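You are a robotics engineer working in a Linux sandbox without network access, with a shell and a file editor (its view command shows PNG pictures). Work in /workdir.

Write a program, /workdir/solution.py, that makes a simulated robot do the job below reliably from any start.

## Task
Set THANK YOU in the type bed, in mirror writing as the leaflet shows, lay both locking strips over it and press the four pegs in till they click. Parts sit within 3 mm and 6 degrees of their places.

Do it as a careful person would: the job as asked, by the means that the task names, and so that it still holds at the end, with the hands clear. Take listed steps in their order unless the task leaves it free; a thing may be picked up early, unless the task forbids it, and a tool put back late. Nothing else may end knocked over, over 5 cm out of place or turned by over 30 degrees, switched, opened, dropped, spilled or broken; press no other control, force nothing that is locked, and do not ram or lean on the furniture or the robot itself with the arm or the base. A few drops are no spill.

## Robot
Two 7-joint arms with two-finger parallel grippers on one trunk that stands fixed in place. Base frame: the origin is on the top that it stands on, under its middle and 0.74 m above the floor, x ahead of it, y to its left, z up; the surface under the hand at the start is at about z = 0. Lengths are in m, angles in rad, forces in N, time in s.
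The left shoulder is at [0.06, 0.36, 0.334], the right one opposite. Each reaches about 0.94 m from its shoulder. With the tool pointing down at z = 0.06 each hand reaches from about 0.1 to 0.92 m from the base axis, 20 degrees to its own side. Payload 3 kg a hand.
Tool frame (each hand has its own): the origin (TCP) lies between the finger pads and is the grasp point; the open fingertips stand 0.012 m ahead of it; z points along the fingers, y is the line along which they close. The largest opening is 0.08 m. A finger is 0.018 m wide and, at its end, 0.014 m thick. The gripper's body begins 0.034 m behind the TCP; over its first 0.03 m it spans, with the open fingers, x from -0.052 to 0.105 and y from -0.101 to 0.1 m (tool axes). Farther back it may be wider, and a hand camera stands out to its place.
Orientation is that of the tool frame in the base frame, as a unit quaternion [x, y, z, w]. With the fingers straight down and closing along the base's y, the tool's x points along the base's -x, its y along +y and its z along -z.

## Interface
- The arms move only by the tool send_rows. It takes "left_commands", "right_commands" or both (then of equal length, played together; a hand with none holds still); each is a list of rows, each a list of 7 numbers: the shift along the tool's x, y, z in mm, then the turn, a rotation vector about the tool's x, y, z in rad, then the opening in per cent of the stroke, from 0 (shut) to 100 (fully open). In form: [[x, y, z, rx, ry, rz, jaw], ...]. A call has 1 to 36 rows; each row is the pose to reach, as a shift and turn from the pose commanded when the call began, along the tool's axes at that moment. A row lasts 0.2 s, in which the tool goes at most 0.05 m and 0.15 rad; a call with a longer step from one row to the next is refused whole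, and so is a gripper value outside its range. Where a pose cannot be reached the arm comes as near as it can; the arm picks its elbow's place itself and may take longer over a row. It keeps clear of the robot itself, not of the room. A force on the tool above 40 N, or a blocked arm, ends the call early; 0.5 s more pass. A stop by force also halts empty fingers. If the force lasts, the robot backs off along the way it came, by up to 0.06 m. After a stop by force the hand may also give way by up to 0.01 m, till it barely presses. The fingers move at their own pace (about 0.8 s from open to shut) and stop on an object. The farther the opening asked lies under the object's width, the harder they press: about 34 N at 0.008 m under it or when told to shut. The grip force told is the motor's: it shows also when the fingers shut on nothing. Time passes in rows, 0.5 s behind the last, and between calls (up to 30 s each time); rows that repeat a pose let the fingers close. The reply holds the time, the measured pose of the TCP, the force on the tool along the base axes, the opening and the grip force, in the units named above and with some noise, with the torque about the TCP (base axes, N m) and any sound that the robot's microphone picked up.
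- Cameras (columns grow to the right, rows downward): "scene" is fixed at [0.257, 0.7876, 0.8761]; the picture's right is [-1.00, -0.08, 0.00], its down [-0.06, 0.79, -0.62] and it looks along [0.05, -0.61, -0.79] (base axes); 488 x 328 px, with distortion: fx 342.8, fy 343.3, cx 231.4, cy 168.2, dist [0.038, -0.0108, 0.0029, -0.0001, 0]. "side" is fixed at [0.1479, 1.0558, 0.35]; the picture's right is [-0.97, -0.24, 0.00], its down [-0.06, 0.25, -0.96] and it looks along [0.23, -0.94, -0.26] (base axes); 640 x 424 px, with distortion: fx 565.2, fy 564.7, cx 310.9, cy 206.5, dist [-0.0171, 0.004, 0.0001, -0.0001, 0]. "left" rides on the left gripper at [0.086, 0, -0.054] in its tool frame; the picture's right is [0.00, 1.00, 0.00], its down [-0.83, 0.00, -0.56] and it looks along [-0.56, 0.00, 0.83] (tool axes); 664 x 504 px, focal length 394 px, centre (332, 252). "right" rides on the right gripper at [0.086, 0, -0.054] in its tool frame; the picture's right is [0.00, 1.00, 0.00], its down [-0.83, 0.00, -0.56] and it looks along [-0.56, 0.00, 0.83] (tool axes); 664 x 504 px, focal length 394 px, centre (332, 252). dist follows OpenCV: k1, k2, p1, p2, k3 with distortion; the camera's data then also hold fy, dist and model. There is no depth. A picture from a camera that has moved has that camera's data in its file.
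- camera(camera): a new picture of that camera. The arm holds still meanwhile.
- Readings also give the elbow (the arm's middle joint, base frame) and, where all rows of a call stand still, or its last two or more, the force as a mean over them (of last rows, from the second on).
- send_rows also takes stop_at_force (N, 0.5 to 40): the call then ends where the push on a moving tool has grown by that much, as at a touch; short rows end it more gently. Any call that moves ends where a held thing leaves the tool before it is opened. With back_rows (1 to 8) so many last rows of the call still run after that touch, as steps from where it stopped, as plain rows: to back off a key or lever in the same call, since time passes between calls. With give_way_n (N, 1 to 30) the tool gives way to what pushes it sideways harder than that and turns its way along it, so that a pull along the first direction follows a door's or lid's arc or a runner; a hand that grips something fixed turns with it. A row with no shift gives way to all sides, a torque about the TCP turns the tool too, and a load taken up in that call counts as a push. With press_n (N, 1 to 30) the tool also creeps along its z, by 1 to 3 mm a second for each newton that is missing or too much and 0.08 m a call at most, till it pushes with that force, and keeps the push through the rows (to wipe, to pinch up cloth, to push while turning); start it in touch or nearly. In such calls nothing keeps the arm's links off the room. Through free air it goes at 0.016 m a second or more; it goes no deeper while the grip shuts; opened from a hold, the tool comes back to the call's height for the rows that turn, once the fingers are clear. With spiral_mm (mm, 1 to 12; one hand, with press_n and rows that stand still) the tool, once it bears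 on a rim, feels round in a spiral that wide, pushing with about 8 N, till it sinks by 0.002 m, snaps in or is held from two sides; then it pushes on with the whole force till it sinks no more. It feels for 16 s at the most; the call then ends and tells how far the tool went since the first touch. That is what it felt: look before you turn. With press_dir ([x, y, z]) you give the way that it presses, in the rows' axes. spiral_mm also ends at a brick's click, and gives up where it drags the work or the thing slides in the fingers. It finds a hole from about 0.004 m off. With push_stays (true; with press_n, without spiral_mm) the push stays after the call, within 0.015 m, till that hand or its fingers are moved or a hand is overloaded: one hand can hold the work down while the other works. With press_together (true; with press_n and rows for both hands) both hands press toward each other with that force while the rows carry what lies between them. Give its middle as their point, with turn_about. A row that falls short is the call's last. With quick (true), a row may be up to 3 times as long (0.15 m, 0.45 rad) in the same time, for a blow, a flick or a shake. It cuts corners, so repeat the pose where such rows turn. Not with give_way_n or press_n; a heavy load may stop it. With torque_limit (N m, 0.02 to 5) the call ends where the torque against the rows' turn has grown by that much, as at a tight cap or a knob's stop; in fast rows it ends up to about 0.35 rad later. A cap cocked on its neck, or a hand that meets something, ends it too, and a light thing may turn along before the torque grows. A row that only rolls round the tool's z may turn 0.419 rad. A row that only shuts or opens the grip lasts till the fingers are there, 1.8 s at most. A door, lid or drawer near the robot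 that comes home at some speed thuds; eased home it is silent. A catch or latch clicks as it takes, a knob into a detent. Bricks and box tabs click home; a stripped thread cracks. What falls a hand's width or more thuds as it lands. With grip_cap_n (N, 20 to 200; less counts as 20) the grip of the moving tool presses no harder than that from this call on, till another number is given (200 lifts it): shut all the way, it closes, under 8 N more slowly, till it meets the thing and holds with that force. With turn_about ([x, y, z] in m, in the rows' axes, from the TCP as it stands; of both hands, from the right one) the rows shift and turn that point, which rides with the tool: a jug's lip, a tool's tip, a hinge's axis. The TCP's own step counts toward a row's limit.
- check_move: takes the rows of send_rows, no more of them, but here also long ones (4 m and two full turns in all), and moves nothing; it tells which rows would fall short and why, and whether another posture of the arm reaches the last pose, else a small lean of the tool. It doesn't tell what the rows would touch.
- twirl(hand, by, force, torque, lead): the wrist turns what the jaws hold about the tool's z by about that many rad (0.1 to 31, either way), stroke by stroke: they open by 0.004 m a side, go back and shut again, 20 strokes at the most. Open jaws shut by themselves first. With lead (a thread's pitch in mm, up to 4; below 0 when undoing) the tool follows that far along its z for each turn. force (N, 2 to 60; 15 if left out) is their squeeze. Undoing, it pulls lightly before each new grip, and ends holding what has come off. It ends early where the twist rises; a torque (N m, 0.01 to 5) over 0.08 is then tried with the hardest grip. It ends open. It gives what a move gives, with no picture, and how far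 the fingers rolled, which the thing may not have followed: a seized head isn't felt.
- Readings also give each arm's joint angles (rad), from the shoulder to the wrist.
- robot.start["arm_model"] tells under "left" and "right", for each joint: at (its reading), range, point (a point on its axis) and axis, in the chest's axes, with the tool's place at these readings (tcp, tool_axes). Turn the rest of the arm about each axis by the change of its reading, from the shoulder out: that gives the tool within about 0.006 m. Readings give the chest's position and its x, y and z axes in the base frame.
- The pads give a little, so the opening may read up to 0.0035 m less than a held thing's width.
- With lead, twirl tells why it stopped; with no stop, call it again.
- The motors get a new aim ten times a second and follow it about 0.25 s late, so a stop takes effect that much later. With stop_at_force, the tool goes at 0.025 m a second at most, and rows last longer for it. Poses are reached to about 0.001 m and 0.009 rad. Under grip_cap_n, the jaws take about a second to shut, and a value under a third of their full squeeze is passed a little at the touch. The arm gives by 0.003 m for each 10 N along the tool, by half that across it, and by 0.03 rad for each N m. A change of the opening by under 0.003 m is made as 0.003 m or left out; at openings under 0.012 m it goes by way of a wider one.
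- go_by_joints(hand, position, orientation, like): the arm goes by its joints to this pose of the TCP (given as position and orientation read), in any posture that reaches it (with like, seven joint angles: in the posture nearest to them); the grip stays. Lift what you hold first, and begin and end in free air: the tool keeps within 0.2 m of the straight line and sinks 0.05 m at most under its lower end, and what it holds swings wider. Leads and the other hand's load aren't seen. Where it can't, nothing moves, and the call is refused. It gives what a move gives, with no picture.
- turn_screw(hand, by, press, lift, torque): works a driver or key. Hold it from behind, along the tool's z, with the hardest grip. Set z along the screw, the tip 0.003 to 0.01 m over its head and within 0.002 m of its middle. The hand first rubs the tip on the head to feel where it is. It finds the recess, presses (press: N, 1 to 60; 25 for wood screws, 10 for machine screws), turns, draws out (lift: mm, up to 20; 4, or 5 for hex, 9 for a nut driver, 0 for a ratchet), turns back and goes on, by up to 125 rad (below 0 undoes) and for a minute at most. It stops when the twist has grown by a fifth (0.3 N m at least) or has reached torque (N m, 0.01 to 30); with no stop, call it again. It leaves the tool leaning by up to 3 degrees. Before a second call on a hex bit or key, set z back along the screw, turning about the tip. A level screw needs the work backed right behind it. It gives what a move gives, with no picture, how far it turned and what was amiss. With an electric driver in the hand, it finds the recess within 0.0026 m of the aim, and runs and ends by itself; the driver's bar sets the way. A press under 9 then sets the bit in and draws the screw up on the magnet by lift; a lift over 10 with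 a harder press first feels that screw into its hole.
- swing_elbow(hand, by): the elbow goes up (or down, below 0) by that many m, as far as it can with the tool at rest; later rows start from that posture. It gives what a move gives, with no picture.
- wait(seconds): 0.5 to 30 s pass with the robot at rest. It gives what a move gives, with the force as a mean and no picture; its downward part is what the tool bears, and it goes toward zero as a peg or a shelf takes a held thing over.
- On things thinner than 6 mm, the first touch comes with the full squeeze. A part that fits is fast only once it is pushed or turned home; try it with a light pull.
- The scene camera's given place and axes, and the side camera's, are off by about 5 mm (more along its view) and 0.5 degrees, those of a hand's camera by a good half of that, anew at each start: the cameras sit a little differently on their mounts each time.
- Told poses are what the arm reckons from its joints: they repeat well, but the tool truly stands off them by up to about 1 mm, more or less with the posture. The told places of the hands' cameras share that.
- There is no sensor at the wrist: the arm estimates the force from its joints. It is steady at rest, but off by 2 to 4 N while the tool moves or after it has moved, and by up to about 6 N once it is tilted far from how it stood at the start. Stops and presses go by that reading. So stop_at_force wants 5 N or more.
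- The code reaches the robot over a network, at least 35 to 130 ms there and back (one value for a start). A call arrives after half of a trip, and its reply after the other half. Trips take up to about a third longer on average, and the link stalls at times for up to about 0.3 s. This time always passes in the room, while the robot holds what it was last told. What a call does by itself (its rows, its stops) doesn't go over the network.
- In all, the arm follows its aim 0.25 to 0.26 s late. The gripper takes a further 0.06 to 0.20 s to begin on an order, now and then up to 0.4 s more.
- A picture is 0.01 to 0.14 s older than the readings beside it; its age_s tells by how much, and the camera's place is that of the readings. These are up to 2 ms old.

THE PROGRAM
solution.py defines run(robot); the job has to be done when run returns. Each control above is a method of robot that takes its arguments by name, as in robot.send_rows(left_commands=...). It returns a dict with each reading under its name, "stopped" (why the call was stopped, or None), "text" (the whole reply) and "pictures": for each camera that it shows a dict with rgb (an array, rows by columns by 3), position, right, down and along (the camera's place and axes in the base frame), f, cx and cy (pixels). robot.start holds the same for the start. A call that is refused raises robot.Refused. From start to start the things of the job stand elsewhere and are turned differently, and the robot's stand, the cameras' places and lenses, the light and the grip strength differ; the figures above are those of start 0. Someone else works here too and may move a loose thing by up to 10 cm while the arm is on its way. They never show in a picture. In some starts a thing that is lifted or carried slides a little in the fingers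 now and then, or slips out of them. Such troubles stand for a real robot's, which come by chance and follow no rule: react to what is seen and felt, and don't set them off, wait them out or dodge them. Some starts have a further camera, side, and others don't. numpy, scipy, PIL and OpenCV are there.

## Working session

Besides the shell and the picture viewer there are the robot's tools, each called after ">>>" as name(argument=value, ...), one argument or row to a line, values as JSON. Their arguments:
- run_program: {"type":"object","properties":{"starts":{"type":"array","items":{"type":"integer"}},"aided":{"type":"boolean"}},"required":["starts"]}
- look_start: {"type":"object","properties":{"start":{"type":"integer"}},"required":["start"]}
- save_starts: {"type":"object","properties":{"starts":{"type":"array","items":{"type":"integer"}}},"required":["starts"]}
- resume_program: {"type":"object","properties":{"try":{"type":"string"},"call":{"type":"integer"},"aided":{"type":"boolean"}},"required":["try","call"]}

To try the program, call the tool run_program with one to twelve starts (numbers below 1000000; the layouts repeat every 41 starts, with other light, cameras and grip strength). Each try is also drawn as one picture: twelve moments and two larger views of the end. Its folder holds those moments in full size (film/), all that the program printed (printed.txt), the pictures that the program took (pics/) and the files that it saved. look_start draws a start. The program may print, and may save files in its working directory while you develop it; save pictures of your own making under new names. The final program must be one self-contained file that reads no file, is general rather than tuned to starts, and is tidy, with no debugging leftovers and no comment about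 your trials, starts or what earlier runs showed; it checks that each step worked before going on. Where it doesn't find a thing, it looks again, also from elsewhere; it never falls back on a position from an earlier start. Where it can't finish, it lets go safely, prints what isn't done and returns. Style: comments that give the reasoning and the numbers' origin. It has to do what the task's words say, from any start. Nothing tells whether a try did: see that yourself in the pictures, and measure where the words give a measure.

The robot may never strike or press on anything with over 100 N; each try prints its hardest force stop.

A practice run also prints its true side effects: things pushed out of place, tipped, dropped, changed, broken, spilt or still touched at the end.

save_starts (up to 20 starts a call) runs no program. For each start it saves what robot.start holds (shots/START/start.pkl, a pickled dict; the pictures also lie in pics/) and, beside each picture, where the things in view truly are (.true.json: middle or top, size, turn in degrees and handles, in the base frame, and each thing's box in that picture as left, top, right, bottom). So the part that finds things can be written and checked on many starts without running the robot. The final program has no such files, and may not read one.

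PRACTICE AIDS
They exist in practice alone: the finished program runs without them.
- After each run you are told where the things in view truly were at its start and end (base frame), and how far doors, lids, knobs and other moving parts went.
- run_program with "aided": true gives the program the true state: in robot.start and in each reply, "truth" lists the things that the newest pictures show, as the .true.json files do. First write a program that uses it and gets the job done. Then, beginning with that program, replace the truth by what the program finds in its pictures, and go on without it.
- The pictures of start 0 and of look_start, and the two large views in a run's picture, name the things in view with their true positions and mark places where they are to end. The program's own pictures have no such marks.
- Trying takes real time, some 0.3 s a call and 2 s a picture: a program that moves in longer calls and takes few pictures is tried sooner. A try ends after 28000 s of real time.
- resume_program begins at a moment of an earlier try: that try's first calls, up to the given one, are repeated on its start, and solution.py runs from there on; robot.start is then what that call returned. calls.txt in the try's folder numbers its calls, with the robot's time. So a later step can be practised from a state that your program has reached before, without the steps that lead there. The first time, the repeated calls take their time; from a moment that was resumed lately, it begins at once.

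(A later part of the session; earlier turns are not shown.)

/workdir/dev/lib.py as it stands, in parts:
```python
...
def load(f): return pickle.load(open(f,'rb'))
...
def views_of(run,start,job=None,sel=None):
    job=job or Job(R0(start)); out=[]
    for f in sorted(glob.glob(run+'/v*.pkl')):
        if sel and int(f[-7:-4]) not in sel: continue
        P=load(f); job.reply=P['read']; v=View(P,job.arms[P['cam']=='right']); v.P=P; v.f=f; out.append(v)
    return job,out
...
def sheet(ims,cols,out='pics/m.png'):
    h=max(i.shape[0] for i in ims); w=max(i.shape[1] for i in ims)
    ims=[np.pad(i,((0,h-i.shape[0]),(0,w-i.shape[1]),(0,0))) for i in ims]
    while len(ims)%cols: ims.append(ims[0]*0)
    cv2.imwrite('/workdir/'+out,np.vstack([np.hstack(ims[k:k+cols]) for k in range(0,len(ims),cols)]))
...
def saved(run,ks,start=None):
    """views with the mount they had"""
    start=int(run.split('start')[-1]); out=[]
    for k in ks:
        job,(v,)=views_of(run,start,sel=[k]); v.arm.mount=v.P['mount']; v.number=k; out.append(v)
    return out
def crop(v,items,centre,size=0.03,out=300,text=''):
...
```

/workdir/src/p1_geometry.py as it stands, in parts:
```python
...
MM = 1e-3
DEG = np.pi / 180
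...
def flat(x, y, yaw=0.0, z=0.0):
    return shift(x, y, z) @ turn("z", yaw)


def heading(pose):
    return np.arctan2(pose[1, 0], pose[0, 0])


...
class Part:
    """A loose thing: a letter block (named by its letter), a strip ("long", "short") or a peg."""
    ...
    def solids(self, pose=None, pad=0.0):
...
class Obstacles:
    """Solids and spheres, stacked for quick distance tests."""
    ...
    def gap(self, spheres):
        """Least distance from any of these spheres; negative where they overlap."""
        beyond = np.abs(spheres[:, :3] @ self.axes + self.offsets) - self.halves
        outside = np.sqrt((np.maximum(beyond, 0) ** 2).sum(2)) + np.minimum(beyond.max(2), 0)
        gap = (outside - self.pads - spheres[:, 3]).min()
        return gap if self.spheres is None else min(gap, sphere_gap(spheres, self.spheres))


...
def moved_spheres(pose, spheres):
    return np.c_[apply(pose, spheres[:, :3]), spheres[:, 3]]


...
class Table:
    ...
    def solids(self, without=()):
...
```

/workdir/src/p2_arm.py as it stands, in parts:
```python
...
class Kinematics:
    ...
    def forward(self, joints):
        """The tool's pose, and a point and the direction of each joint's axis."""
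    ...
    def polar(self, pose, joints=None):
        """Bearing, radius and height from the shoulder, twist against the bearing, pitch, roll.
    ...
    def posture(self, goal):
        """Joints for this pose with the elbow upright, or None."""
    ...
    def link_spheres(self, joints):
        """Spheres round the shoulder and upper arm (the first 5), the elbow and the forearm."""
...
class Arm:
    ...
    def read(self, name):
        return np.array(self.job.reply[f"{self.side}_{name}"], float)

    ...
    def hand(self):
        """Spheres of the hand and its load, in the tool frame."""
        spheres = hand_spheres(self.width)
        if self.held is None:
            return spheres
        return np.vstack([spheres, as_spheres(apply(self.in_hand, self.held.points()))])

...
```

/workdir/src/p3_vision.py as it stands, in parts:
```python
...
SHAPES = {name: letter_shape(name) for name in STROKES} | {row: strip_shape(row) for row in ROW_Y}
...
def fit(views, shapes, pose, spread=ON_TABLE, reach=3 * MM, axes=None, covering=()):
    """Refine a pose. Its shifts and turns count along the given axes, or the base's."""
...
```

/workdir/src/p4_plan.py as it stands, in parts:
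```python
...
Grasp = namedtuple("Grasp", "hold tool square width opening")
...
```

>>> run_program(
  starts=[0,1,38,19],
)

```text
start 0: the program ran to its end; ended at 939 s after 635 calls; force stops 0; side effects: none; picture: runs/020_start0/film.png
truly, at the start (base frame, m): letter t block middle [0.382, 0.247, 0.019], turned -94.0 degrees; letter h block middle [0.29, -0.015, 0.019], turned 174.0 degrees; letter a block middle [0.429, 0.376, 0.019], turned 89.0 degrees; letter n block middle [0.449, -0.023, 0.019], turned 23.0 degrees; letter k block middle [0.141, 0.199, 0.019], turned -81.0 degrees; long locking strip middle [0.33, 0.424, 0.004], turned 95.0 degrees; letter y block middle [0.264, -0.176, 0.019], turned -162.0 degrees; letter o block middle [0.187, 0.322, 0.019], turned -32.0 degrees; letter u block middle [0.08, 0.042, 0.019], turned 19.0 degrees; short locking strip middle [0.417, 0.127, 0.004], turned -38.0 degrees; locking peg middle [0.452, 0.255, 0.009], turned 30.0 degrees; locking peg middle [0.341, 0.222, 0.009], turned 92.0 degrees; locking peg middle [0.077, -0.214, 0.009], turned 158.0 degrees; locking peg middle [0.515, -0.07, 0.009], turned -60.0 degrees; leaflet middle [0.605, 0.252, 0.133], turned -91.0 degrees; carton of blank cards middle [0.64, -0.47, 0.035], turned -83.0 degrees
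truly, at the end (base frame, m): letter t block middle [0.289, 0.09, 0.031], turned -90.0 degrees; letter h block middle [0.289, 0.12, 0.031], turned 90.0 degrees; letter a block middle [0.289, 0.15, 0.031], turned -90.0 degrees; letter n block middle [0.289, 0.18, 0.031], turned 90.0 degrees; letter k block middle [0.289, 0.21, 0.031], turned -90.0 degrees; long locking strip middle [0.289, 0.151, 0.03], turned 90.0 degrees; letter y block middle [0.231, 0.12, 0.031], turned -90.0 degrees; letter o block middle [0.231, 0.15, 0.031], turned 90.0 degrees; letter u block middle [0.231, 0.18, 0.031], turned -90.0 degrees; short locking strip middle [0.231, 0.15, 0.03], turned -90.0 degrees; locking peg middle [0.289, 0.06, 0.034], turned -78.0 degrees; locking peg middle [0.289, 0.24, 0.034], turned -105.0 degrees; locking peg middle [0.231, 0.09, 0.034], turned 105.0 degrees; locking peg middle [0.231, 0.211, 0.035], turned 105.0 degrees; letter e block middle [0.235, 0.46, 0.019], turned -75.0 degrees
Done: THANK YOU is set, both strips lie over it and all four pegs clicked.

start 1: the program ran to its end; ended at 1145 s after 705 calls; force stops 0; side effects: none; picture: runs/020_start1/film.png
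truly, at the start (base frame, m): letter t block middle [0.357, 0.51, 0.019], turned 55.0 degrees; letter h block middle [0.111, 0.145, 0.019], turned -180.0 degrees; letter a block middle [0.388, 0.418, 0.019], turned 142.0 degrees; letter n block middle [0.558, -0.049, 0.019], turned -138.0 degrees; letter k block middle [0.216, 0.454, 0.019], turned -12.0 degrees; long locking strip middle [0.494, 0.471, 0.004], turned 85.0 degrees; letter y block middle [0.331, 0.024, 0.019], turned -163.0 degrees; letter o block middle [0.34, 0.363, 0.019], turned 156.0 degrees; letter u block middle [0.194, -0.099, 0.019], turned 133.0 degrees; short locking strip middle [0.464, 0.259, 0.004], turned -58.0 degrees; locking peg middle [0.38, 0.073, 0.009], turned -140.0 degrees; locking peg middle [0.189, 0.139, 0.009], turned -129.0 degrees; locking peg middle [0.193, -0.174, 0.009], turned -130.0 degrees; locking peg middle [0.097, -0.064, 0.009], turned -177.0 degrees; leaflet middle [0.664, 0.2, 0.133], turned -90.0 degrees; letter e block middle [0.285, 0.51, 0.019], turned -75.0 degrees
truly, at the end (base frame, m): letter t block middle [0.339, 0.14, 0.031], turned -90.0 degrees; letter h block middle [0.339, 0.17, 0.031], turned -90.0 degrees; letter a block middle [0.339, 0.2, 0.031], turned -90.0 degrees; letter n block middle [0.339, 0.23, 0.031], turned -90.0 degrees; letter k block middle [0.339, 0.26, 0.031], turned -90.0 degrees; long locking strip middle [0.339, 0.2, 0.03], turned -90.0 degrees; letter y block middle [0.281, 0.17, 0.031], turned -90.0 degrees; letter o block middle [0.281, 0.2, 0.031], turned 90.0 degrees; letter u block middle [0.281, 0.23, 0.031], turned -90.0 degrees; short locking strip middle [0.281, 0.199, 0.03], turned -90.0 degrees; locking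 peg middle [0.281, 0.14, 0.034], turned -104.0 degrees; locking peg middle [0.339, 0.29, 0.034], turned 86.0 degrees; locking peg middle [0.281, 0.26, 0.034], turned 45.0 degrees; locking peg middle [0.339, 0.11, 0.034], turned 105.0 degrees; letter e block middle [0.285, 0.51, 0.019], turned -75.0 degrees
Done: THANK YOU is set, both strips lie over it and all four pegs clicked.

start 38: the program ran to its end; ended at 1305 s after 881 calls; force stops 0; side effects: none; picture: runs/020_start38/film.png
truly, at the start (base frame, m): letter t block middle [0.587, 0.213, 0.019], turned 105.0 degrees; letter h block middle [0.224, -0.364, 0.019], turned -118.0 degrees; letter a block middle [0.131, 0.204, 0.019], turned -59.0 degrees; letter n block middle [0.334, -0.243, 0.019], turned 24.0 degrees; letter k block middle [0.125, -0.004, 0.019], turned 147.0 degrees; long locking strip middle [0.401, 0.328, 0.004], turned 70.0 degrees; letter y block middle [0.194, -0.071, 0.019], turned 156.0 degrees; letter o block middle [0.463, 0.091, 0.019], turned -160.0 degrees; letter u block middle [0.127, -0.263, 0.019], turned 164.0 degrees; short locking strip middle [0.433, -0.107, 0.004], turned -102.0 degrees; locking peg middle [0.374, -0.301, 0.009], turned 171.0 degrees; locking peg middle [0.433, -0.108, 0.014], turned 47.0 degrees; locking peg middle [0.497, -0.221, 0.009], turned -90.0 degrees; locking peg middle [0.356, -0.385, 0.009], turned 99.0 degrees; leaflet middle [0.656, -0.097, 0.133], turned -90.0 degrees; letter e block middle [0.285, 0.26, 0.019], turned -75.0 degrees
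truly, at the end (base frame, m): letter t block middle [0.339, -0.11, 0.031], turned -90.0 degrees; letter h block middle [0.339, -0.08, 0.031], turned -90.0 degrees; letter a block middle [0.339, -0.05, 0.031], turned -90.0 degrees; letter n block middle [0.339, -0.02, 0.031], turned -90.0 degrees; letter k block middle [0.339, 0.01, 0.031], turned -90.0 degrees; long locking strip middle [0.339, -0.05, 0.03], turned -90.0 degrees; letter y block middle [0.281, -0.08, 0.031], turned -90.0 degrees; letter o block middle [0.281, -0.05, 0.031], turned 90.0 degrees; letter u block middle [0.281, -0.02, 0.031], turned -90.0 degrees; short locking strip middle [0.281, -0.05, 0.03], turned -90.0 degrees; locking peg middle [0.339, -0.14, 0.034], turned -94.0 degrees; locking peg middle [0.281, -0.11, 0.034], turned -42.0 degrees; locking peg middle [0.281, 0.01, 0.034], turned -87.0 degrees; locking peg middle [0.339, 0.04, 0.034], turned 102.0 degrees
Done: THANK YOU is set, both strips lie over it and all four pegs clicked.

start 19: the program ran to its end; ended at 1929 s after 1242 calls; force stops 1, the hardest at 40 N; side effects: none; picture: runs/020_start19/film.png
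truly, at the start (base frame, m): letter t block middle [0.654, 0.292, 0.019], turned -31.0 degrees; letter h block middle [0.074, -0.123, 0.019], turned -161.0 degrees; letter a block middle [0.603, 0.273, 0.019], turned 139.0 degrees; letter n block middle [0.16, 0.167, 0.019], turned 75.0 degrees; letter k block middle [0.378, 0.301, 0.019], turned -178.0 degrees; long locking strip middle [0.245, 0.343, 0.004], turned 46.0 degrees; letter y block middle [0.174, 0.031, 0.019], turned 144.0 degrees; letter o block middle [0.274, -0.007, 0.019], turned -107.0 degrees; letter u block middle [-0.017, 0.111, 0.019], turned 36.0 degrees; short locking strip middle [0.496, 0.244, 0.004], turned 115.0 degrees; locking peg middle [0.238, 0.189, 0.009], turned 126.0 degrees; locking peg middle [0.333, 0.061, 0.009], turned 91.0 degrees; locking peg middle [0.113, 0.03, 0.009], turned -44.0 degrees; locking peg middle [0.423, 0.03, 0.009], turned 2.0 degrees; letter e block middle [0.491, 0.371, 0.019], turned -120.0 degrees; leaflet middle [0.469, -0.136, 0.133], turned -131.0 degrees
truly, at the end (base frame, m): letter t block middle [0.267, 0.071, 0.031], turned -135.0 degrees; letter h block middle [0.289, 0.093, 0.031], turned -135.0 degrees; letter a block middle [0.31, 0.114, 0.031], turned -135.0 degrees; letter n block middle [0.331, 0.135, 0.031], turned 45.0 degrees; letter k block middle [0.352, 0.156, 0.031], turned -135.0 degrees; long locking strip middle [0.31, 0.114, 0.03], turned -135.0 degrees; letter y block middle [0.248, 0.134, 0.031], turned -135.0 degrees; letter o block middle [0.269, 0.156, 0.031], turned -135.0 degrees; letter u block middle [0.291, 0.177, 0.031], turned -135.0 degrees; short locking strip middle [0.269, 0.156, 0.03], turned 45.0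 degrees; locking peg middle [0.227, 0.112, 0.034], turned -150.0 degrees; locking peg middle [0.247, 0.05, 0.034], turned 31.0 degrees; locking peg middle [0.384, 0.026, 0.012], turned 131.0 degrees; locking peg middle [0.374, 0.177, 0.035], turned 29.0 degrees; leaflet middle [0.471, -0.138, 0.133], turned -131.0 degrees
Not done (a peg is not in its place: the right hand has no free way to [0.3 0.2 0.1]). Still to be set: a peg.
```

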